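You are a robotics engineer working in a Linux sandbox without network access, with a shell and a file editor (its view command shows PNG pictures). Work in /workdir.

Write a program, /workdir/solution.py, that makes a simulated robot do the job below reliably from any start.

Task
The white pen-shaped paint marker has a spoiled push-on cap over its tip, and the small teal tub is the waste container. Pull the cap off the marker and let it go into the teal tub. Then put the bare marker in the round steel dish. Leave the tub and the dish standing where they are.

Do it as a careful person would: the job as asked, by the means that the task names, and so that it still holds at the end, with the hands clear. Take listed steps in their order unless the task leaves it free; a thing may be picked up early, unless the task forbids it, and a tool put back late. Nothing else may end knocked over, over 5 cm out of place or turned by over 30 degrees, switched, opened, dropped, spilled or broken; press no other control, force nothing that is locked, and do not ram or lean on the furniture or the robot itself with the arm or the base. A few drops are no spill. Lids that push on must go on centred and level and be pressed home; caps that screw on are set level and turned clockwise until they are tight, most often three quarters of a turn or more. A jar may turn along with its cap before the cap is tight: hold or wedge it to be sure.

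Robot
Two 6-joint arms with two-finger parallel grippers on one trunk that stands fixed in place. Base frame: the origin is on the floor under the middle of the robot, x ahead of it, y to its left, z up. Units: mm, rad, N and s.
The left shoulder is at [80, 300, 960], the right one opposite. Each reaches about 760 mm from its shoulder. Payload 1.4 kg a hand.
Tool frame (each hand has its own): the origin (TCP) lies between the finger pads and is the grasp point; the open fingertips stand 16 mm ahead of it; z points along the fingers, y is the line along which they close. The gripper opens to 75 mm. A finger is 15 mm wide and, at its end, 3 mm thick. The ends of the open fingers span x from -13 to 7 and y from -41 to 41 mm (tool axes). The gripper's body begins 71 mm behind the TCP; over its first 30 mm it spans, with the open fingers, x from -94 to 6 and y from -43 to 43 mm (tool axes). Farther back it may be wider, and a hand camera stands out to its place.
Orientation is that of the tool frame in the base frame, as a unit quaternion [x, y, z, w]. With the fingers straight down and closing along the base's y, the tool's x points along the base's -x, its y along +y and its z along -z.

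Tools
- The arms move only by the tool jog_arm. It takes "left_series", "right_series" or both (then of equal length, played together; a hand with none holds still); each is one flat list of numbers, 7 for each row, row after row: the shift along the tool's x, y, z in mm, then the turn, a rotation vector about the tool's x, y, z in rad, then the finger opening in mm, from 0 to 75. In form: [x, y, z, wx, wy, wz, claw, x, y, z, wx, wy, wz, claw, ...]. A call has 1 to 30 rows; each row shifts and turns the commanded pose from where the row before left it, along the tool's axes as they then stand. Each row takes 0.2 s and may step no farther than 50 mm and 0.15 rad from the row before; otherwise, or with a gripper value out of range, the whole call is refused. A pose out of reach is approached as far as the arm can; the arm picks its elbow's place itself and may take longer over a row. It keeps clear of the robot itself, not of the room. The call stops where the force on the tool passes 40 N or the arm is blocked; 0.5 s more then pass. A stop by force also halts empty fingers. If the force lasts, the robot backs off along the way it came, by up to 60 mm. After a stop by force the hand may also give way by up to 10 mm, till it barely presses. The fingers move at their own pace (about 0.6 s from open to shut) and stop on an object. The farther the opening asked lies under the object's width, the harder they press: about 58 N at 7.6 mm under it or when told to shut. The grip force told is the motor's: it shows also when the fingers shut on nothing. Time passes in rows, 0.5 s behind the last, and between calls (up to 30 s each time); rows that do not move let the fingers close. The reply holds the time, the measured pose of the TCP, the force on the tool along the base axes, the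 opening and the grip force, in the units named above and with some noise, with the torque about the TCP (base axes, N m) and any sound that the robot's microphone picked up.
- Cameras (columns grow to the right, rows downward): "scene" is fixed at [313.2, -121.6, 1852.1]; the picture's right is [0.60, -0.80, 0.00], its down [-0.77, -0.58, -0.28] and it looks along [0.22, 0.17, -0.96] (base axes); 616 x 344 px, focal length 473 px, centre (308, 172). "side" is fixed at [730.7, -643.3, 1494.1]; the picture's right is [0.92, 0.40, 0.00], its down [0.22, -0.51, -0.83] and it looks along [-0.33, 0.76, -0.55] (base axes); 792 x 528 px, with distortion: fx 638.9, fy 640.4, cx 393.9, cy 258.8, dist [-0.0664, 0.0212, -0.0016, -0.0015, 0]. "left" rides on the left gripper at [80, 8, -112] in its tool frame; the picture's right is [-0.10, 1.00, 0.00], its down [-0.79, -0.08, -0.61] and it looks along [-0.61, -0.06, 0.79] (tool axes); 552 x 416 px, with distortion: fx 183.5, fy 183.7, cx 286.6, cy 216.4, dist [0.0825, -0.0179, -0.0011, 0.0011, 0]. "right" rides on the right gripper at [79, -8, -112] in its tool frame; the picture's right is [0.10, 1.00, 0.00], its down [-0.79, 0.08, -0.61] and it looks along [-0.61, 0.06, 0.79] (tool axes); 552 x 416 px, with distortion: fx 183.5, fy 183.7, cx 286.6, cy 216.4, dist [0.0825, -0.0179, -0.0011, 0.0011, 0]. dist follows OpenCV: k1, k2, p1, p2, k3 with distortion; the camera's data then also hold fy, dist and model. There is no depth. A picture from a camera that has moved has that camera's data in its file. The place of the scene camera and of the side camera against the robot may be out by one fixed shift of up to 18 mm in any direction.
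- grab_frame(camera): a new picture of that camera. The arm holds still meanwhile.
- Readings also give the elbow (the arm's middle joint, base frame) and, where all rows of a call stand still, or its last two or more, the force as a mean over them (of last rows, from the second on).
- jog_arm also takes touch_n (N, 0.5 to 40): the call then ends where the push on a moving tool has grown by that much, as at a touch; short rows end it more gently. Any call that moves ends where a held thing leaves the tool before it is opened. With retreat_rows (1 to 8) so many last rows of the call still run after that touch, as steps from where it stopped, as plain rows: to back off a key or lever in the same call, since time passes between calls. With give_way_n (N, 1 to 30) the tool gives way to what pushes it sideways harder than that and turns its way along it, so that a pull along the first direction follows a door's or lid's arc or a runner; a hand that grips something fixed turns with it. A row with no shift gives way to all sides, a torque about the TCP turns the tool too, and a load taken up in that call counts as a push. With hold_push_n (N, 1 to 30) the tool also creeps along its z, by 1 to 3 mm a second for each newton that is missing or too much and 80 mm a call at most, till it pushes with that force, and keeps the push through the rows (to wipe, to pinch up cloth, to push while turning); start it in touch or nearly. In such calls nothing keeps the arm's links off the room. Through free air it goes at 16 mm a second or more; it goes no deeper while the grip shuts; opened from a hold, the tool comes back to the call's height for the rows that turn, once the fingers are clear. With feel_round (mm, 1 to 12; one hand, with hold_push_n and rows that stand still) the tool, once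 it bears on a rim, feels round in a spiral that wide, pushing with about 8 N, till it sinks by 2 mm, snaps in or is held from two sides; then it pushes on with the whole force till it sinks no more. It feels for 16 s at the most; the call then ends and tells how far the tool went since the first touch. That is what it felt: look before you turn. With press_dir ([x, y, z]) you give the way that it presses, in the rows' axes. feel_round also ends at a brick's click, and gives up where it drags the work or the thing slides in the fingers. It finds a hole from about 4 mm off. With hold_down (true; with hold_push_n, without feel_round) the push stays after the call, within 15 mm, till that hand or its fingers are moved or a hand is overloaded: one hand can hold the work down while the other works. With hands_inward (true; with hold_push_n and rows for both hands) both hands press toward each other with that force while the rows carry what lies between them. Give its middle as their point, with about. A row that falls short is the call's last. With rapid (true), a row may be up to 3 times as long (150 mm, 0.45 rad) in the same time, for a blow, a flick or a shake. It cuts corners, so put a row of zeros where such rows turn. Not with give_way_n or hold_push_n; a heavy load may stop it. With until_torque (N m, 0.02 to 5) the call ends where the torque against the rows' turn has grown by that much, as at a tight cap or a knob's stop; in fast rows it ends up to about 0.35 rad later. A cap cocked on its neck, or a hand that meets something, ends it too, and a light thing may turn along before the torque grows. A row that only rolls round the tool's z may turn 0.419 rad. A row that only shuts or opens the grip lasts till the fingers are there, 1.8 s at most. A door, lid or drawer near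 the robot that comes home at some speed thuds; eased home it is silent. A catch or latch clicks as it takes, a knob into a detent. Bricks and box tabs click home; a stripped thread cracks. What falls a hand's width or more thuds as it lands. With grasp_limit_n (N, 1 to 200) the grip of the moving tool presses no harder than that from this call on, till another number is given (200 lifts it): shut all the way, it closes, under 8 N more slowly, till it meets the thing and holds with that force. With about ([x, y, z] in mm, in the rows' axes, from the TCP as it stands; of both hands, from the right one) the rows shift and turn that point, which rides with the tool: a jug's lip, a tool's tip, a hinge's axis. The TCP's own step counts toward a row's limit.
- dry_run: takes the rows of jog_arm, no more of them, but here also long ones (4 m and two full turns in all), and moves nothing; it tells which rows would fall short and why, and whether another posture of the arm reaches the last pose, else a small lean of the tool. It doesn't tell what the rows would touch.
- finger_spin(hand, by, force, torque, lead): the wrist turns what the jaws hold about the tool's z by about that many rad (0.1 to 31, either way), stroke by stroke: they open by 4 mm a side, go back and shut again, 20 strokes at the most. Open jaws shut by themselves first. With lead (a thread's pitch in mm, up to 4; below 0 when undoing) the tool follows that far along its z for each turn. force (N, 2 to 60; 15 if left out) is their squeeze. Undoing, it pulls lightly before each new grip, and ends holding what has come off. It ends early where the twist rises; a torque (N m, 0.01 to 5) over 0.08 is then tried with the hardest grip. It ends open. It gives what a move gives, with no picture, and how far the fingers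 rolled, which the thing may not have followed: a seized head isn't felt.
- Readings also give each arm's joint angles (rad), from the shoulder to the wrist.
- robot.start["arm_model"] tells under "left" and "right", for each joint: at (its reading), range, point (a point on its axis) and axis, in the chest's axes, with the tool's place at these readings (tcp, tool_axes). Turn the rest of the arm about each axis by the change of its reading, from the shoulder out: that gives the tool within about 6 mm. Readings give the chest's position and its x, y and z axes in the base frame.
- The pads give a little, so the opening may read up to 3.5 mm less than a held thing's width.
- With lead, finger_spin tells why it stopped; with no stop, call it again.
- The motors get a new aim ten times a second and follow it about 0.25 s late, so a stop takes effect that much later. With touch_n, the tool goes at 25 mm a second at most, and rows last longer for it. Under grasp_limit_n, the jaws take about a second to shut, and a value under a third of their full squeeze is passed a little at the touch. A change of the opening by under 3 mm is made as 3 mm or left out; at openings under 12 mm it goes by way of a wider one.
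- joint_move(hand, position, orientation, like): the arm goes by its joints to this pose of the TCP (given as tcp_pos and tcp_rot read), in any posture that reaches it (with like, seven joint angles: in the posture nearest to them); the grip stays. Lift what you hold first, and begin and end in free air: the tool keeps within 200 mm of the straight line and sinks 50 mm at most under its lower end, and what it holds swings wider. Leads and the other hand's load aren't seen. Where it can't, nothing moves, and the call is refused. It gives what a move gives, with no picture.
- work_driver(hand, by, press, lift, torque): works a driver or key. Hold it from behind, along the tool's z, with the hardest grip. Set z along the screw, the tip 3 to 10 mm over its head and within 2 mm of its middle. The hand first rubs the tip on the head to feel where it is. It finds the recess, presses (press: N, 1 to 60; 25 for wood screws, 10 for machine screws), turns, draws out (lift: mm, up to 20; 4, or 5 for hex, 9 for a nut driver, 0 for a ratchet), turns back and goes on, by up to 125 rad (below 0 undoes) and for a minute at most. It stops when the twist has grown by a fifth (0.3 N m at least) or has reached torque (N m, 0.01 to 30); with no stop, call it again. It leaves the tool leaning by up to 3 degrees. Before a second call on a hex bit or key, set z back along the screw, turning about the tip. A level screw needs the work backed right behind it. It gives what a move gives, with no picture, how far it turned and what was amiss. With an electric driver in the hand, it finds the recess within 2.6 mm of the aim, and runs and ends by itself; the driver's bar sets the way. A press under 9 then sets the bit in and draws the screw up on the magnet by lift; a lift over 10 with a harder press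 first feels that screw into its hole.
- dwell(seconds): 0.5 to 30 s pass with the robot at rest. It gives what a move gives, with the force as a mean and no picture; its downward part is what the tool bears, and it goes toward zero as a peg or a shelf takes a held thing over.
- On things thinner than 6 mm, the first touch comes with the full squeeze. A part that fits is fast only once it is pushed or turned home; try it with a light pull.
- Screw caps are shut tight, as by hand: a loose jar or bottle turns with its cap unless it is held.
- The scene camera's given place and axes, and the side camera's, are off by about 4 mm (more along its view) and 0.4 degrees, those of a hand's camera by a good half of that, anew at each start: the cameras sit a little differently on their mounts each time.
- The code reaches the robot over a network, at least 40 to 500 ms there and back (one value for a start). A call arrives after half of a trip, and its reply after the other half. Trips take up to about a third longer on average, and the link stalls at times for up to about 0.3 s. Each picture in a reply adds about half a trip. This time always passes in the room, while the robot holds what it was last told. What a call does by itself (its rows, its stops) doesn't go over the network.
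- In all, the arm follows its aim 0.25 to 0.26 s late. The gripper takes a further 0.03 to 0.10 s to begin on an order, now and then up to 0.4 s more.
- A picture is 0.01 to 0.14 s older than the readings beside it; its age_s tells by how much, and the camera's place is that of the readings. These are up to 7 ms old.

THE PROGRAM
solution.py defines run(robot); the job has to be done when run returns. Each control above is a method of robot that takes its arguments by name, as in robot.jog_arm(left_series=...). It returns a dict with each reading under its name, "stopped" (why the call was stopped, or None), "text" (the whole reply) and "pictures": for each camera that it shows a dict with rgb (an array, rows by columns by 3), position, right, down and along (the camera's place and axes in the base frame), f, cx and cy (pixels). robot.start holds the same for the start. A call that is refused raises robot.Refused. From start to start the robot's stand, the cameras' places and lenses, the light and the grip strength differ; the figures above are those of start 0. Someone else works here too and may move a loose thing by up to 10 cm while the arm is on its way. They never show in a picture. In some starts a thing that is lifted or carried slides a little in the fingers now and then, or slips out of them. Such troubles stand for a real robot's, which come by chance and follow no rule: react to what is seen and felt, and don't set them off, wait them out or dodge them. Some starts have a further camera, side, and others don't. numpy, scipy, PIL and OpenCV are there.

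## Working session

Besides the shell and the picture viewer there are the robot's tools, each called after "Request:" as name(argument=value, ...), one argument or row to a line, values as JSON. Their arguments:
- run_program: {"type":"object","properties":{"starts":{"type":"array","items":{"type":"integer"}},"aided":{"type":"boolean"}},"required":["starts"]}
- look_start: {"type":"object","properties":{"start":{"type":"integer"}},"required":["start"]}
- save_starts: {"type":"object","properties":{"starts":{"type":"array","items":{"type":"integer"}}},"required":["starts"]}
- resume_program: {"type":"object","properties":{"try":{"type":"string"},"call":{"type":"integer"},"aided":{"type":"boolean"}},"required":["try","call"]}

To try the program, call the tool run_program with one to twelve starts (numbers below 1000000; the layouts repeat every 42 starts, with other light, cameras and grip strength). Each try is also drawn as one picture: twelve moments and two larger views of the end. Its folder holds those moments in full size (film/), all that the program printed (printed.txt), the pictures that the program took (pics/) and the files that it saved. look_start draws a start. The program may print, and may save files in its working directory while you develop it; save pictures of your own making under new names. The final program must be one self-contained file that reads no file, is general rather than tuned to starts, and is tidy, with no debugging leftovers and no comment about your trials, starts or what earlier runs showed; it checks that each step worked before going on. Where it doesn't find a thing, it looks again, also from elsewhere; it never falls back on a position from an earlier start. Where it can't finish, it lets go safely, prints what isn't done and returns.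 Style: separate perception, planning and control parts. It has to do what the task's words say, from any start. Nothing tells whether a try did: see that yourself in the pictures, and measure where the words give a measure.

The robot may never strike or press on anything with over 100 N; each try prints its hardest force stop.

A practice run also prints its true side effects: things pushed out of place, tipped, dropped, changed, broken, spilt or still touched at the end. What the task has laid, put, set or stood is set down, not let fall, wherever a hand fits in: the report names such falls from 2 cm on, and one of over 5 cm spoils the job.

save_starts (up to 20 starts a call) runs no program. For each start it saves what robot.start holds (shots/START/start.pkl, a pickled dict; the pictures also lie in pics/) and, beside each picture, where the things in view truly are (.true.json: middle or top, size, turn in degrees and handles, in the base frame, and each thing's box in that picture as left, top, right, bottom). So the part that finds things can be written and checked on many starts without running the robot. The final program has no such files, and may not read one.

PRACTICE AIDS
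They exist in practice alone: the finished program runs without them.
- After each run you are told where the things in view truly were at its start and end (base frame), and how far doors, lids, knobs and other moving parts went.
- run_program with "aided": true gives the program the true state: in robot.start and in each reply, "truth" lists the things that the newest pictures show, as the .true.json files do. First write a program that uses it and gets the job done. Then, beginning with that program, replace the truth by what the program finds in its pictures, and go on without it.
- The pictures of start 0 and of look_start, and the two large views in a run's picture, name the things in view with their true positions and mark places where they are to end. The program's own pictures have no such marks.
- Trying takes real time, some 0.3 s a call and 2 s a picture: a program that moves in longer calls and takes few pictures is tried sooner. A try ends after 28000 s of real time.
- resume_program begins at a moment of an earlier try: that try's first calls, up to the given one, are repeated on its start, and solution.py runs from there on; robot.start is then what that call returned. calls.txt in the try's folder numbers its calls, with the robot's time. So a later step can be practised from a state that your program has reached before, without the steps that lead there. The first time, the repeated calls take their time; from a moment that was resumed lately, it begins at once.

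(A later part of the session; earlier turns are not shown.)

```bash
cd /workdir; mkdir -p dev; cat > dev/summ.py <<'E'
import pickle,json,glob,os,numpy as np
for s in range(60):
    d=f'shots/{s}'
    if not os.path.exists(d): continue
    st=pickle.load(open(d+'/start.pkl','rb'))
    T={}
    for f in glob.glob(d+'/pics/*.true.json'):
        for t in json.load(open(f))['things']: T[t['name']]=t
    sc=st['pictures']['scene']
    print(s,list(st['pictures']),'L',st['left_tcp_pos'],'chest',st['chest position'],'cam',sc['position'],sc['f'],sc['rgb'].shape)
    print('    ',' | '.join(f"{n[:18]} {t['centre']} {t.get('size')} y{t.get('yaw')}" for n,t in sorted(T.items()) if 'size' in t))
E
python3 dev/summ.py | sed 's/\.0//g'
```

```text
0 ['scene', 'right', 'left', 'side'] L [398.1, 301.7, 885.3] chest [-0.1, -0.1, 960] cam [ 313.2 -121.6 1852.1] 472.6 (344, 616, 3)
     marker cap [667, -151, 909] [18, 18, 41] y-88 | paint marker [615, -153, 909] [17, 17, 110] y-88 | red screwdriver [590, -300, 906] [110, 15, 13] y-90 | steel parts dish [560, 110, 921] [150, 146, 42] y-90 | teal wash tub [620, -50, 935] [100, 100, 70] y-90
1 ['scene', 'right', 'left', 'side'] L [398, 302.3, 885.2] chest [-0.1, 0, 960.2] cam [ 663.1  -84.9 1883.1] 459.8 (344, 616, 3)
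     marker cap [717, -151, 909] [18, 18, 41] y-88 | paint marker [665, -153, 909] [17, 17, 110] y-88 | red screwdriver [640, -300, 906] [110, 15, 13] y-90 | steel parts dish [610, 110, 921] [150, 146, 42] y-90 | teal wash tub [670, -50, 935] [100, 100, 70] y-90
2 ['scene', 'right', 'left', 'side'] L [397.8, 299.9, 885.3] chest [-0.1, 0, 960.1] cam [ 692.7  -95.3 1877.3] 472.6 (344, 616, 3)
     marker cap [717, -251, 909] [18, 18, 41] y-88 | paint marker [665, -253, 909] [17, 17, 110] y-88 | red screwdriver [640, -400, 906] [110, 15, 13] y-90 | steel parts dish [610, 10, 921] [150, 146, 42] y-90 | teal wash tub [670, -150, 935] [100, 100, 70] y-90
3 ['scene', 'right', 'left', 'side'] L [398.3, 299.5, 885.9] chest [-0.1, 0.1, 960] cam [ 467.6  265.7 1860.3] 472.6 (344, 616, 3)
     marker cap [767, -201, 909] [18, 18, 41] y-88 | paint marker [715, -203, 909] [17, 17, 110] y-88 | red screwdriver [690, -350, 906] [110, 15, 13] y-90 | steel parts dish [660, 60, 921] [150, 146, 42] y-90 | teal wash tub [720, -100, 935] [100, 100, 70] y-90
4 ['scene', 'right', 'left', 'side'] L [397.4, 302.5, 885.1] chest [0.1, -0, 960] cam [ 588.1  187.5 1874.3] 472.6 (344, 616, 3)
     marker cap [717, -201, 909] [18, 18, 41] y-88 | paint marker [665, -203, 909] [17, 17, 110] y-88 | red screwdriver [640, -350, 906] [110, 15, 13] y-90 | steel parts dish [610, 60, 921] [150, 146, 42] y-90 | teal wash tub [670, -100, 935] [100, 100, 70] y-90
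5 ['scene', 'right', 'left', 'side'] L [398.2, 300.2, 885.3] chest [-0.1, 0.1, 960.1] cam [ 307.4   72.5 1855.2] 472.4 (344, 616, 3)
     marker cap [667, -151, 909] [18, 18, 41] y-88 | paint marker [615, -153, 909] [17, 17, 110] y-88 | red screwdriver [590, -300, 906] [110, 15, 13] y-90 | steel parts dish [560, 110, 921] [150, 146, 42] y-90 | teal wash tub [620, -50, 935] [100, 100, 70] y-90
6 ['scene', 'right', 'left', 'side'] L [393.4, 300.4, 888.2] chest [-0.1, 0.1, 960.1] cam [ 544.6 -258.8 1851.2] 472.6 (344, 616, 3)
     marker cap [717, -151, 909] [18, 18, 41] y-88 | paint marker [665, -153, 909] [17, 17, 110] y-88 | red screwdriver [640, -300, 906] [110, 15, 13] y-90 | steel parts dish [610, 110, 921] [150, 146, 42] y-90 | teal wash tub [670, -50, 935] [100, 100, 70] y-90
7 ['scene', 'right', 'left', 'side'] L [394.9, 300, 885.8] chest [0.2, -0.1, 960] cam [ 439.9  -60.1 1888.6] 472.6 (344, 616, 3)
     marker cap [717, -251, 909] [18, 18, 41] y-88 | paint marker [665, -253, 909] [17, 17, 110] y-88 | red screwdriver [640, -400, 906] [110, 15, 13] y-90 | steel parts dish [610, 10, 921] [150, 146, 42] y-90 | teal wash tub [670, -150, 935] [100, 100, 70] y-90
8 ['scene', 'right', 'left', 'side'] L [396.4, 302.5, 886] chest [-0.1, -0.1, 960.1] cam [ 287.3  -28.1 1860.4] 472.6 (344, 616, 3)
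     marker cap [767, -201, 909] [18, 18, 41] y-88 | paint marker [715, -203, 909] [17, 17, 110] y-88 | red screwdriver [690, -350, 906] [110, 15, 13] y-90 | steel parts dish [660, 60, 921] [150, 146, 42] y-90 | teal wash tub [720, -100, 935] [100, 100, 70] y-90
9 ['scene', 'right', 'left', 'side'] L [397.6, 301.2, 885.3] chest [0, 0.1, 960.1] cam [ 567.6  204.8 1868.1] 472.6 (344, 616, 3)
     marker cap [717, -201, 909] [18, 18, 41] y-88 | paint marker [665, -203, 909] [17, 17, 110] y-88 | red screwdriver [640, -350, 906] [110, 15, 13] y-90 | steel parts dish [610, 60, 921] [150, 146, 42] y-90 | teal wash tub [670, -100, 935] [100, 100, 70] y-90
10 ['scene', 'right', 'left', 'side'] L [396.3, 301.8, 884.3] chest [0.2, -0, 960] cam [ 251.3   35.3 1841.5] 472.6 (344, 616, 3)
     marker cap [667, -151, 909] [18, 18, 41] y-88 | paint marker [615, -153, 909] [17, 17, 110] y-88 | red screwdriver [590, -300, 906] [110, 15, 13] y-90 | steel parts dish [560, 110, 921] [150, 146, 42] y-90 | teal wash tub [620, -50, 935] [100, 100, 70] y-90
11 ['scene', 'right', 'left', 'side'] L [400, 300.4, 885.3] chest [-0, 0, 960.2] cam [ 242.4  -84.5 1831.4] 472.6 (344, 616, 3)
     marker cap [717, -151, 909] [18, 18, 41] y-88 | paint marker [665, -153, 909] [17, 17, 110] y-88 | red screwdriver [640, -300, 906] [110, 15, 13] y-90 | steel parts dish [610, 110, 921] [150, 146, 42] y-90 | teal wash tub [670, -50, 935] [100, 100, 70] y-90
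12 ['scene', 'right', 'left', 'side'] L [398.1, 300.1, 885] chest [0.1, -0, 960.1] cam [ 252.8   -4.8 1843.6] 472.6 (344, 616, 3)
     marker cap [717, -251, 909] [18, 18, 41] y-88 | paint marker [665, -253, 909] [17, 17, 110] y-88 | red screwdriver [640, -400, 906] [110, 15, 13] y-90 | steel parts dish [610, 10, 921] [150, 146, 42] y-90 | teal wash tub [670, -150, 935] [100, 100, 70] y-90
13 ['scene', 'right', 'left', 'side'] L [398.9, 301.6, 886] chest [0.2, -0.1, 959.9] cam [ 261.   -76.5 1847. ] 472.6 (344, 616, 3)
     marker cap [767, -201, 909] [18, 18, 41] y-88 | paint marker [715, -203, 909] [17, 17, 110] y-88 | red screwdriver [690, -350, 906] [110, 15, 13] y-90 | steel parts dish [660, 60, 921] [150, 146, 42] y-90 | teal wash tub [720, -100, 935] [100, 100, 70] y-90
14 ['scene', 'right', 'left', 'side'] L [398.3, 299, 886.5] chest [-0, -0.1, 959.8] cam [ 612.1 -167.3 1875.7] 446.6 (344, 616, 3)
     marker cap [717, -201, 909] [18, 18, 41] y-88 | paint marker [665, -203, 909] [17, 17, 110] y-88 | red screwdriver [640, -350, 906] [110, 15, 13] y-90 | steel parts dish [610, 60, 921] [150, 146, 42] y-90 | teal wash tub [670, -100, 935] [100, 100, 70] y-90
15 ['scene', 'right', 'left', 'side'] L [398, 300.6, 885.7] chest [-0, 0, 959.8] cam [ 294.5   -2.6 1855.5] 472.6 (344, 616, 3)
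     marker cap [667, -151, 909] [18, 18, 41] y-88 | paint marker [615, -153, 909] [17, 17, 110] y-88 | red screwdriver [590, -300, 906] [110, 15, 13] y-90 | steel parts dish [560, 110, 921] [150, 146, 42] y-90 | teal wash tub [620, -50, 935] [100, 100, 70] y-90
16 ['scene', 'right', 'left', 'side'] L [398.8, 299, 886.2] chest [0.1, -0.2, 959.9] cam [ 289.7  119.8 1845.6] 421.4 (344, 616, 3)
     marker cap [717, -151, 909] [18, 18, 41] y-88 | paint marker [665, -153, 909] [17, 17, 110] y-88 | red screwdriver [640, -300, 906] [110, 15, 13] y-90 | steel parts dish [610, 110, 921] [150, 146, 42] y-90 | teal wash tub [670, -50, 935] [100, 100, 70] y-90
17 ['scene', 'right', 'left', 'side'] L [396.5, 302.6, 885.3] chest [-0.1, -0.1, 960] cam [ 263.4  182.4 1827. ] 345.6 (344, 616, 3)
     marker cap [717, -251, 909] [18, 18, 41] y-88 | paint marker [665, -253, 909] [17, 17, 110] y-88 | red screwdriver [640, -400, 906] [110, 15, 13] y-90 | steel parts dish [610, 10, 921] [150, 146, 42] y-90 | teal wash tub [670, -150, 935] [100, 100, 70] y-90
18 ['scene', 'right', 'left', 'side'] L [399.1, 300.8, 886.1] chest [-0.1, -0.3, 960] cam [ 351.  -208.5 1854.1] 472.6 (344, 616, 3)
     marker cap [767, -201, 909] [18, 18, 41] y-88 | paint marker [715, -203, 909] [17, 17, 110] y-88 | red screwdriver [690, -350, 906] [110, 15, 13] y-90 | steel parts dish [660, 60, 921] [150, 146, 42] y-90 | teal wash tub [720, -100, 935] [100, 100, 70] y-90
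19 ['scene', 'right', 'left', 'side'] L [397.1, 300.9, 885.3] chest [-0.1, 0.1, 960] cam [ 257.8 -121.6 2204.1] 472.6 (344, 616, 3)
     marker cap [717, -201, 909] [18, 18, 41] y-88 | paint marker [665, -203, 909] [17, 17, 110] y-88 | red screwdriver [640, -350, 906] [110, 15, 13] y-90 | steel parts dish [610, 60, 921] [150, 146, 42] y-90 | teal wash tub [670, -100, 935] [100, 100, 70] y-90
20 ['scene', 'right', 'left', 'side'] L [400, 299.9, 886.5] chest [-0.1, 0, 960] cam [ 259.2  -71.7 1841.7] 472.6 (344, 616, 3)
     marker cap [717, -151, 909] [18, 18, 41] y-88 | paint marker [665, -153, 909] [17, 17, 110] y-88 | red screwdriver [640, -300, 906] [110, 15, 13] y-90 | steel parts dish [610, 110, 921] [150, 146, 42] y-90 | teal wash tub [670, -50, 935] [100, 100, 70] y-90
21 ['scene', 'right', 'left', 'side'] L [397, 300, 887.1] chest [-0.1, 0, 960.1] cam [ 636.1   10.4 1892.3] 472.6 (344, 616, 3)
     marker cap [717, -251, 909] [18, 18, 41] y-88 | paint marker [665, -253, 909] [17, 17, 110] y-88 | red screwdriver [640, -400, 906] [110, 15, 13] y-90 | steel parts dish [610, 10, 921] [150, 146, 42] y-90 | teal wash tub [670, -150, 935] [100, 100, 70] y-90
22 ['scene', 'right', 'left', 'side'] L [398.7, 297.8, 885.3] chest [0.1, 0.1, 960] cam [ 274.9  -96.2 1846.1] 472.6 (344, 616, 3)
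     marker cap [767, -201, 909] [18, 18, 41] y-88 | paint marker [715, -203, 909] [17, 17, 110] y-88 | red screwdriver [690, -350, 906] [110, 15, 13] y-90 | steel parts dish [660, 60, 921] [150, 146, 42] y-90 | teal wash tub [720, -100, 935] [100, 100, 70] y-90
23 ['scene', 'right', 'left', 'side'] L [398.5, 300.8, 885.6] chest [-0.2, -0.2, 959.8] cam [ 337.7  162.4 1854.6] 367.8 (344, 616, 3)
     marker cap [717, -201, 909] [18, 18, 41] y-88 | paint marker [665, -203, 909] [17, 17, 110] y-88 | red screwdriver [640, -350, 906] [110, 15, 13] y-90 | steel parts dish [610, 60, 921] [150, 146, 42] y-90 | teal wash tub [670, -100, 935] [100, 100, 70] y-90
24 ['scene', 'right', 'left', 'side'] L [399.6, 303.7, 885.1] chest [0, 0.3, 960] cam [ 300.1   75.9 2220. ] 472.6 (344, 616, 3)
     marker cap [717, -251, 909] [18, 18, 41] y-88 | paint marker [665, -253, 909] [17, 17, 110] y-88 | red screwdriver [640, -400, 906] [110, 15, 13] y-90 | steel parts dish [610, 10, 921] [150, 146, 42] y-90 | teal wash tub [670, -150, 935] [100, 100, 70] y-90
25 ['scene', 'right', 'left', 'side'] L [396.3, 299, 885.3] chest [0.1, 0, 960.1] cam [ 165.1   57.  2185.5] 472.6 (344, 616, 3)
     marker cap [767, -201, 909] [18, 18, 41] y-88 | paint marker [715, -203, 909] [17, 17, 110] y-88 | red screwdriver [690, -350, 906] [110, 15, 13] y-90 | steel parts dish [660, 60, 921] [150, 146, 42] y-90 | teal wash tub [720, -100, 935] [100, 100, 70] y-90
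26 ['scene', 'right', 'left', 'side'] L [398.1, 300.8, 885.2] chest [-0, 0.1, 960.1] cam [ 466.6 -128.4 1882.8] 472.6 (344, 616, 3)
     marker cap [717, -201, 909] [18, 18, 41] y-88 | paint marker [665, -203, 909] [17, 17, 110] y-88 | red screwdriver [640, -350, 906] [110, 15, 13] y-90 | steel parts dish [610, 60, 921] [150, 146, 42] y-90 | teal wash tub [670, -100, 935] [100, 100, 70] y-90
27 ['scene', 'right', 'left', 'side'] L [393.1, 299, 890] chest [0, 0, 959.9] cam [ 476.7   -4.1 1893.3] 472.6 (344, 616, 3)
     marker cap [717, -251, 909] [18, 18, 41] y-88 | paint marker [665, -253, 909] [17, 17, 110] y-88 | red screwdriver [640, -400, 906] [110, 15, 13] y-90 | steel parts dish [610, 10, 921] [150, 146, 42] y-90 | teal wash tub [670, -150, 935] [100, 100, 70] y-90
28 ['scene', 'right', 'left', 'side'] L [397.5, 300.6, 885.4] chest [-0.1, 0, 960] cam [ 642.9 -167.5 1892.3] 456.3 (344, 616, 3)
     marker cap [767, -201, 909] [18, 18, 41] y-88 | paint marker [715, -203, 909] [17, 17, 110] y-88 | red screwdriver [690, -350, 906] [110, 15, 13] y-90 | steel parts dish [660, 60, 921] [150, 146, 42] y-90 | teal wash tub [720, -100, 935] [100, 100, 70] y-90
29 ['scene', 'right', 'left', 'side'] L [396.7, 298.6, 884.9] chest [-0, -0.1, 960] cam [ 518.3  290.5 1840.3] 472.6 (344, 616, 3)
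     marker cap [717, -201, 909] [18, 18, 41] y-88 | paint marker [665, -203, 909] [17, 17, 110] y-88 | red screwdriver [640, -350, 906] [110, 15, 13] y-90 | steel parts dish [610, 60, 921] [150, 146, 42] y-90 | teal wash tub [670, -100, 935] [100, 100, 70] y-90
30 ['scene', 'right', 'left', 'side'] L [393.8, 301.7, 891.5] chest [0.1, 0.2, 959.9] cam [ 618.5 -307.7 1853. ] 472.6 (344, 616, 3)
     marker cap [767, -201, 909] [18, 18, 41] y-88 | paint marker [715, -203, 909] [17, 17, 110] y-88 | red screwdriver [690, -350, 906] [110, 15, 13] y-90 | steel parts dish [660, 60, 921] [150, 146, 42] y-90 | teal wash tub [720, -100, 935] [100, 100, 70] y-90
31 ['scene', 'right', 'left', 'side'] L [397.8, 299.3, 885.8] chest [0.3, 0.1, 960] cam [ 648.2  -76.6 1884.3] 472.6 (344, 616, 3)
     marker cap [717, -201, 909] [18, 18, 41] y-88 | paint marker [665, -203, 909] [17, 17, 110] y-88 | red screwdriver [640, -350, 906] [110, 15, 13] y-90 | steel parts dish [610, 60, 921] [150, 146, 42] y-90 | teal wash tub [670, -100, 935] [100, 100, 70] y-90
32 ['scene', 'right', 'left', 'side'] L [397.3, 300.8, 888.1] chest [0.2, 0.1, 959.8] cam [ 259.7  -56.7 1842.1] 472.6 (344, 616, 3)
     marker cap [717, -201, 909] [18, 18, 41] y-88 | paint marker [665, -203, 909] [17, 17, 110] y-88 | red screwdriver [640, -350, 906] [110, 15, 13] y-90 | steel parts dish [610, 60, 921] [150, 146, 42] y-90 | teal wash tub [670, -100, 935] [100, 100, 70] y-90
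33 ['scene', 'right', 'left', 'side'] L [396.7, 300.9, 885.9] chest [0.1, 0.1, 959.9] cam [ 354.1   98.2 1868. ] 472.6 (344, 616, 3)
     marker cap [717, -201, 909] [18, 18, 41] y-88 | paint marker [665, -203, 909] [17, 17, 110] y-88 | red screwdriver [640, -350, 906] [110, 15, 13] y-90 | steel parts dish [610, 60, 921] [150, 146, 42] y-90 | teal wash tub [670, -100, 935] [100, 100, 70] y-90
34 ['scene', 'right', 'left', 'side'] L [396.2, 300, 887.1] chest [-0.3, 0.2, 960] cam [ 427.4  -85.6 1882.6] 472.6 (344, 616, 3)
     marker cap [717, -201, 909] [18, 18, 41] y-88 | paint marker [665, -203, 909] [17, 17, 110] y-88 | red screwdriver [640, -350, 906] [110, 15, 13] y-90 | steel parts dish [610, 60, 921] [150, 146, 42] y-90 | teal wash tub [670, -100, 935] [100, 100, 70] y-90
35 ['scene', 'right', 'left', 'side'] L [399.4, 298.9, 885.4] chest [0, -0, 960.2] cam [ 293.5   22.  1855.6] 472.6 (344, 616, 3)
     marker cap [717, -201, 909] [18, 18, 41] y-88 | paint marker [665, -203, 909] [17, 17, 110] y-88 | red screwdriver [640, -350, 906] [110, 15, 13] y-90 | steel parts dish [610, 60, 921] [150, 146, 42] y-90 | teal wash tub [670, -100, 935] [100, 100, 70] y-90
36 ['scene', 'right', 'left', 'side'] L [397.2, 301.2, 885.2] chest [-0, 0, 960] cam [ 487.9   39.7 1891.9] 472.6 (344, 616, 3)
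     marker cap [717, -201, 909] [18, 18, 41] y-88 | paint marker [665, -203, 909] [17, 17, 110] y-88 | red screwdriver [640, -350, 906] [110, 15, 13] y-90 | steel parts dish [610, 60, 921] [150, 146, 42] y-90 | teal wash tub [670, -100, 935] [100, 100, 70] y-90
37 ['scene', 'right', 'left', 'side'] L [398.7, 299.5, 885] chest [0, 0.2, 960.2] cam [ 437.7  106.  2235.4] 472.6 (344, 616, 3)
     marker cap [717, -201, 909] [18, 18, 41] y-88 | paint marker [665, -203, 909] [17, 17, 110] y-88 | red screwdriver [640, -350, 906] [110, 15, 13] y-90 | steel parts dish [610, 60, 921] [150, 146, 42] y-90 | teal wash tub [670, -100, 935] [100, 100, 70] y-90
38 ['scene', 'right', 'left', 'side'] L [393.9, 300.3, 889.5] chest [0.1, 0.1, 960] cam [ 293.    -2.5 1855.9] 472.6 (344, 616, 3)
     marker cap [717, -201, 909] [18, 18, 41] y-88 | paint marker [665, -203, 909] [17, 17, 110] y-88 | red screwdriver [640, -350, 906] [110, 15, 13] y-90 | steel parts dish [610, 60, 921] [150, 146, 42] y-90 | teal wash tub [670, -100, 935] [100, 100, 70] y-90
39 ['scene', 'right', 'left', 'side'] L [397.1, 300.3, 885.1] chest [0, 0.1, 959.9] cam [ 141.4 -122.8 2169.2] 472.6 (344, 616, 3)
     marker cap [717, -201, 909] [18, 18, 41] y-88 | paint marker [665, -203, 909] [17, 17, 110] y-88 | red screwdriver [640, -350, 906] [110, 15, 13] y-90 | steel parts dish [610, 60, 921] [150, 146, 42] y-90 | teal wash tub [670, -100, 935] [100, 100, 70] y-90
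40 ['scene', 'right', 'left', 'side'] L [397.4, 301.3, 885.4] chest [0.2, -0, 960] cam [ 217.    -2.1 1830.8] 472.6 (344, 616, 3)
     marker cap [717, -201, 909] [18, 18, 41] y-88 | paint marker [665, -203, 909] [17, 17, 110] y-88 | red screwdriver [640, -350, 906] [110, 15, 13] y-90 | steel parts dish [610, 60, 921] [150, 146, 42] y-90 | teal wash tub [670, -100, 935] [100, 100, 70] y-90
41 ['scene', 'right', 'left', 'side'] L [397.7, 297.4, 885.1] chest [-0, -0.1, 959.9] cam [ 337.1  -58.5 1865.7] 472.6 (344, 616, 3)
     marker cap [717, -201, 909] [18, 18, 41] y-88 | paint marker [665, -203, 909] [17, 17, 110] y-88 | red screwdriver [640, -350, 906] [110, 15, 13] y-90 | steel parts dish [610, 60, 921] [150, 146, 42] y-90 | teal wash tub [670, -100, 935] [100, 100, 70] y-90
42 ['scene', 'right', 'left', 'side'] L [398.3, 299.3, 885.6] chest [-0.1, -0.1, 960.1] cam [ 280.1   28.8 1852.6] 472.6 (344, 616, 3)
     marker cap [667, -151, 909] [18, 18, 41] y-88 | paint marker [615, -153, 909] [17, 17, 110] y-88 | red screwdriver [590, -300, 906] [110, 15, 13] y-90 | steel parts dish [560, 110, 921] [150, 146, 42] y-90 | teal wash tub [620, -50, 935] [100, 100, 70] y-90
43 ['scene', 'right', 'left', 'side'] L [398.4, 301.1, 886.3] chest [-0, -0.1, 959.9] cam [ 369.4  -19.2 1878.2] 472.6 (344, 616, 3)
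     marker cap [717, -151, 909] [18, 18, 41] y-88 | paint marker [665, -153, 909] [17, 17, 110] y-88 | red screwdriver [640, -300, 906] [110, 15, 13] y-90 | steel parts dish [610, 110, 921] [150, 146, 42] y-90 | teal wash tub [670, -50, 935] [100, 100, 70] y-90
44 ['scene', 'right', 'left', 'side'] L [397.7, 297.3, 885.4] chest [0.1, 0.1, 960.1] cam [ 347.3  118.3 1860.4] 351 (344, 616, 3)
     marker cap [717, -251, 909] [18, 18, 41] y-88 | paint marker [665, -253, 909] [17, 17, 110] y-88 | red screwdriver [640, -400, 906] [110, 15, 13] y-90 | steel parts dish [610, 10, 921] [150, 146, 42] y-90 | teal wash tub [670, -150, 935] [100, 100, 70] y-90
45 ['scene', 'right', 'left', 'side'] L [398.2, 299.6, 885.3] chest [-0.1, 0, 960.1] cam [ 579.9 -262.  1871.2] 472.6 (344, 616, 3)
     marker cap [767, -201, 909] [18, 18, 41] y-88 | paint marker [715, -203, 909] [17, 17, 110] y-88 | red screwdriver [690, -350, 906] [110, 15, 13] y-90 | steel parts dish [660, 60, 921] [150, 146, 42] y-90 | teal wash tub [720, -100, 935] [100, 100, 70] y-90
46 ['scene', 'right', 'left', 'side'] L [397, 297.8, 884.2] chest [-0, -0.1, 960] cam [ 274.8 -151.6 1837. ] 472.6 (344, 616, 3)
     marker cap [717, -201, 909] [18, 18, 41] y-88 | paint marker [665, -203, 909] [17, 17, 110] y-88 | red screwdriver [640, -350, 906] [110, 15, 13] y-90 | steel parts dish [610, 60, 921] [150, 146, 42] y-90 | teal wash tub [670, -100, 935] [100, 100, 70] y-90
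47 ['scene', 'right', 'left', 'side'] L [398, 303.2, 885.1] chest [-0.1, -0.1, 960] cam [ 309.8  101.6 1854.4] 448.7 (344, 616, 3)
     marker cap [667, -151, 909] [18, 18, 41] y-88 | paint marker [615, -153, 909] [17, 17, 110] y-88 | red screwdriver [590, -300, 906] [110, 15, 13] y-90 | steel parts dish [560, 110, 921] [150, 146, 42] y-90 | teal wash tub [620, -50, 935] [100, 100, 70] y-90
48 ['scene', 'right', 'left', 'side'] L [394, 302.4, 890.9] chest [0, -0, 960] cam [ 258.8 -114.9 1838.8] 455.2 (344, 616, 3)
     marker cap [717, -151, 909] [18, 18, 41] y-88 | paint marker [665, -153, 909] [17, 17, 110] y-88 | red screwdriver [640, -300, 906] [110, 15, 13] y-90 | steel parts dish [610, 110, 921] [150, 146, 42] y-90 | teal wash tub [670, -50, 935] [100, 100, 70] y-90
49 ['scene', 'right', 'left', 'side'] L [395.7, 303, 886.1] chest [0, 0.2, 960.3] cam [ 263.8    5.6 1849.2] 472.6 (344, 616, 3)
     marker cap [717, -251, 909] [18, 18, 41] y-88 | paint marker [665, -253, 909] [17, 17, 110] y-88 | red screwdriver [640, -400, 906] [110, 15, 13] y-90 | steel parts dish [610, 10, 921] [150, 146, 42] y-90 | teal wash tub [670, -150, 935] [100, 100, 70] y-90
50 ['scene', 'right', 'left', 'side'] L [396.9, 300.3, 886.7] chest [-0.1, -0.1, 959.9] cam [ 304.1 -160.2 1848.3] 438.6 (344, 616, 3)
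     marker cap [767, -201, 909] [18, 18, 41] y-88 | paint marker [715, -203, 909] [17, 17, 110] y-88 | red screwdriver [690, -350, 906] [110, 15, 13] y-90 | steel parts dish [660, 60, 921] [150, 146, 42] y-90 | teal wash tub [720, -100, 935] [100, 100, 70] y-90
51 ['scene', 'right', 'left', 'side'] L [398.1, 297.7, 885.4] chest [-0, -0.2, 959.9] cam [ 496.5  -47.8 1892. ] 472.6 (344, 616, 3)
     marker cap [717, -201, 909] [18, 18, 41] y-88 | paint marker [665, -203, 909] [17, 17, 110] y-88 | red screwdriver [640, -350, 906] [110, 15, 13] y-90 | steel parts dish [610, 60, 921] [150, 146, 42] y-90 | teal wash tub [670, -100, 935] [100, 100, 70] y-90
52 ['scene', 'right', 'left', 'side'] L [396.5, 301.7, 884.4] chest [0.1, -0.1, 959.9] cam [ 255.9  -23.7 1843.2] 472.6 (344, 616, 3)
     marker cap [667, -151, 909] [18, 18, 41] y-88 | paint marker [615, -153, 909] [17, 17, 110] y-88 | red screwdriver [590, -300, 906] [110, 15, 13] y-90 | steel parts dish [560, 110, 921] [150, 146, 42] y-90 | teal wash tub [620, -50, 935] [100, 100, 70] y-90
53 ['scene', 'right', 'left', 'side'] L [399.9, 300.5, 885.2] chest [-0.1, 0.1, 960] cam [ 341.6   84.6 1863.8] 434.4 (344, 616, 3)
     marker cap [717, -151, 909] [18, 18, 41] y-88 | paint marker [665, -153, 909] [17, 17, 110] y-88 | red screwdriver [640, -300, 906] [110, 15, 13] y-90 | steel parts dish [610, 110, 921] [150, 146, 42] y-90 | teal wash tub [670, -50, 935] [100, 100, 70] y-90
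54 ['scene', 'right', 'left', 'side'] L [397.8, 298.7, 884.8] chest [-0, 0.2, 959.9] cam [ 454.4  -91.9 1885.6] 472.6 (344, 616, 3)
     marker cap [717, -251, 909] [18, 18, 41] y-88 | paint marker [665, -253, 909] [17, 17, 110] y-88 | red screwdriver [640, -400, 906] [110, 15, 13] y-90 | steel parts dish [610, 10, 921] [150, 146, 42] y-90 | teal wash tub [670, -150, 935] [100, 100, 70] y-90
55 ['scene', 'right', 'left', 'side'] L [398.6, 299.4, 885.1] chest [-0.2, 0.1, 960.2] cam [ 758.2 -200.7 1869.8] 433.8 (344, 616, 3)
     marker cap [767, -201, 909] [18, 18, 41] y-88 | paint marker [715, -203, 909] [17, 17, 110] y-88 | red screwdriver [690, -350, 906] [110, 15, 13] y-90 | steel parts dish [660, 60, 921] [150, 146, 42] y-90 | teal wash tub [720, -100, 935] [100, 100, 70] y-90
56 ['scene', 'right', 'left', 'side'] L [397.7, 300.1, 885.3] chest [0.1, 0.1, 960.1] cam [ 391.   124.2 1872.2] 472.6 (344, 616, 3)
     marker cap [717, -201, 909] [18, 18, 41] y-88 | paint marker [665, -203, 909] [17, 17, 110] y-88 | red screwdriver [640, -350, 906] [110, 15, 13] y-90 | steel parts dish [610, 60, 921] [150, 146, 42] y-90 | teal wash tub [670, -100, 935] [100, 100, 70] y-90
57 ['scene', 'right', 'left', 'side'] L [398.1, 301, 885.4] chest [0, -0, 959.9] cam [ 540.3  234.1 1842.1] 472.6 (344, 616, 3)
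     marker cap [667, -151, 909] [18, 18, 41] y-88 | paint marker [615, -153, 909] [17, 17, 110] y-88 | red screwdriver [590, -300, 906] [110, 15, 13] y-90 | steel parts dish [560, 110, 921] [150, 146, 42] y-90 | teal wash tub [620, -50, 935] [100, 100, 70] y-90
58 ['scene', 'right', 'left', 'side'] L [398.3, 299.5, 885.9] chest [-0.1, 0, 960.2] cam [ 338.6  106.6 1861.4] 417.9 (344, 616, 3)
     marker cap [717, -151, 909] [18, 18, 41] y-88 | paint marker [665, -153, 909] [17, 17, 110] y-88 | red screwdriver [640, -300, 906] [110, 15, 13] y-90 | steel parts dish [610, 110, 921] [150, 146, 42] y-90 | teal wash tub [670, -50, 935] [100, 100, 70] y-90
59 ['scene', 'right', 'left', 'side'] L [396.7, 299.5, 885.3] chest [-0, 0, 960] cam [ 620.7   27.2 1892. ] 472.6 (344, 616, 3)
     marker cap [717, -251, 909] [18, 18, 41] y-88 | paint marker [665, -253, 909] [17, 17, 110] y-88 | red screwdriver [640, -400, 906] [110, 15, 13] y-90 | steel parts dish [610, 10, 921] [150, 146, 42] y-90 | teal wash tub [670, -150, 935] [100, 100, 70] y-90
```

```bash
cd /workdir; cat > dev/mont.py <<'E'
import sys,cv2,numpy as np
def mont(files,out,cols=3,scale=1.0,labels=None):
    ims=[cv2.imread(f) if isinstance(f,str) else f for f in files]
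    h=max(i.shape[0] for i in ims); w=max(i.shape[1] for i in ims)
    rows=(len(ims)+cols-1)//cols
    M=np.zeros((rows*h,cols*w,3),np.uint8)
    for k,i in enumerate(ims):
        i=i.copy()
        if labels: cv2.putText(i,str(labels[k]),(4,18),0,0.6,(0,255,255),2)
        M[k//cols*h:k//cols*h+i.shape[0],k%cols*w:k%cols*w+i.shape[1]]=i
    if scale!=1: M=cv2.resize(M,None,fx=scale,fy=scale,interpolation=cv2.INTER_AREA if scale<1 else cv2.INTER_CUBIC)
    cv2.imwrite(out,M)
if __name__=='__main__':
    out=sys.argv[1]; cols=int(sys.argv[2]); sc=float(sys.argv[3]); fs=sys.argv[4:]
    mont(fs,out,cols,sc,[ '/'.join(f.split('/')[-3::2]).replace('.png','') for f in fs])
E
python3 dev/mont.py dev/m1.png 3 1 shots/{1,2,3,4,5,6,7,8,16,17,19,25}/pics/000_scene.png; python3 dev/mont.py dev/m2.png 3 0.75 shots/{1,2,3,4,5,6,7,8,16}/pics/000_side.png
```

```text
(no output)
```

View /workdir/dev/m1.png

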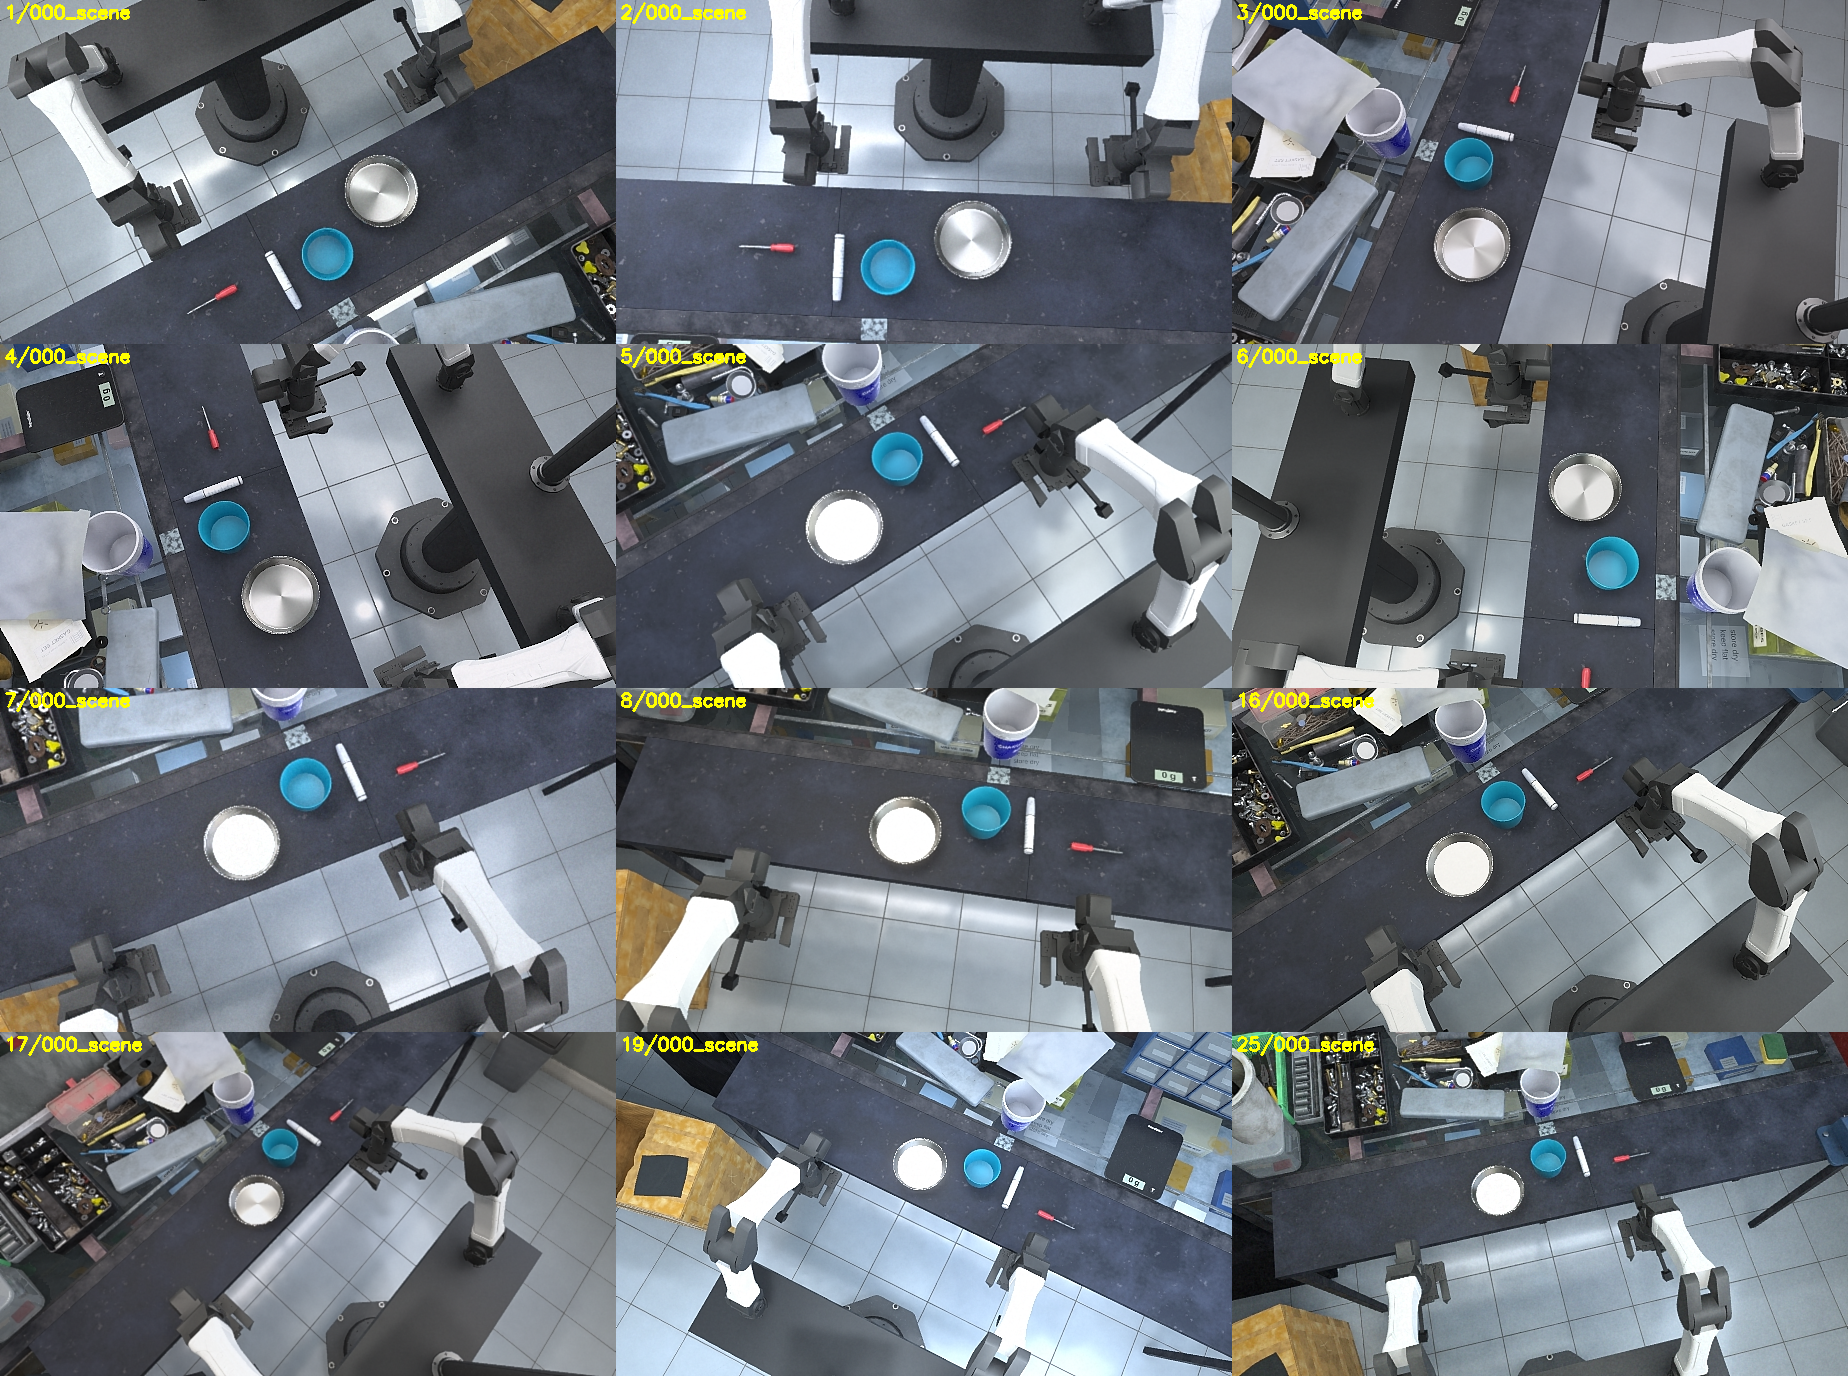

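View /workdir/dev/m2.png

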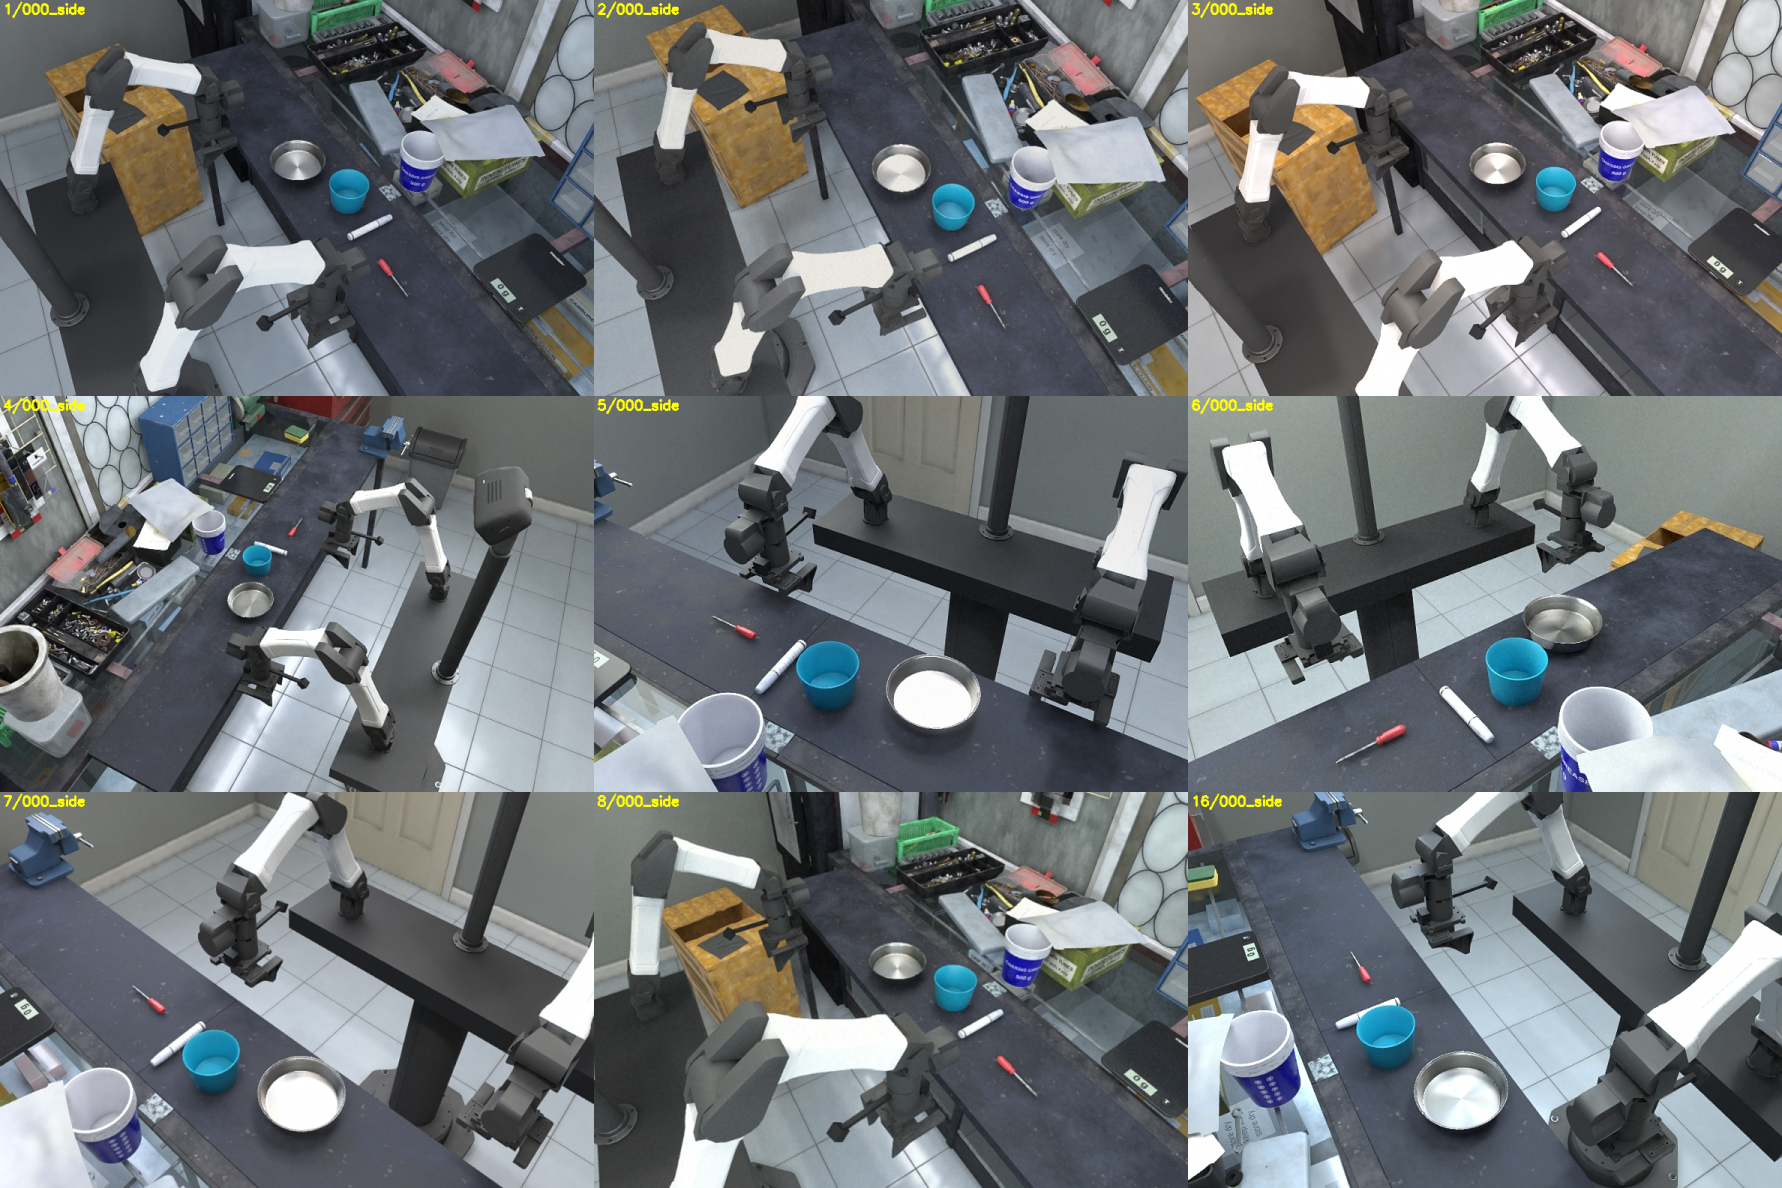

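```bash
cd /workdir; cat > dev/z.py <<'E'
import sys,cv2,json,numpy as np
sys.path.insert(0,'dev')
from mont import mont
ims=[]
for s,c in [(0,'side'),(5,'side'),(6,'side'),(2,'scene'),(6,'scene'),(17,'scene')]:
    im=cv2.imread(f'shots/{s}/pics/000_{c}.png')
    T={t['name']:t for t in json.load(open(f'shots/{s}/pics/000_{c}.true.json'))['things']}
    b=np.array(T['paint marker']['box']);b2=np.array(T['marker cap']['box'])
    cx=(min(b[0],b2[0])+max(b[2],b2[2]))//2; cy=(min(b[1],b2[1])+max(b[3],b2[3]))//2
    r=70 if c=='side' else 45
    cr=im[max(cy-r,0):cy+r,max(cx-r,0):cx+r]
    ims.append(cv2.resize(cr,(560,560),interpolation=cv2.INTER_CUBIC))
mont(ims,'dev/m1.png',3)
E
python3 dev/z.py
```

```text
(no output)
```

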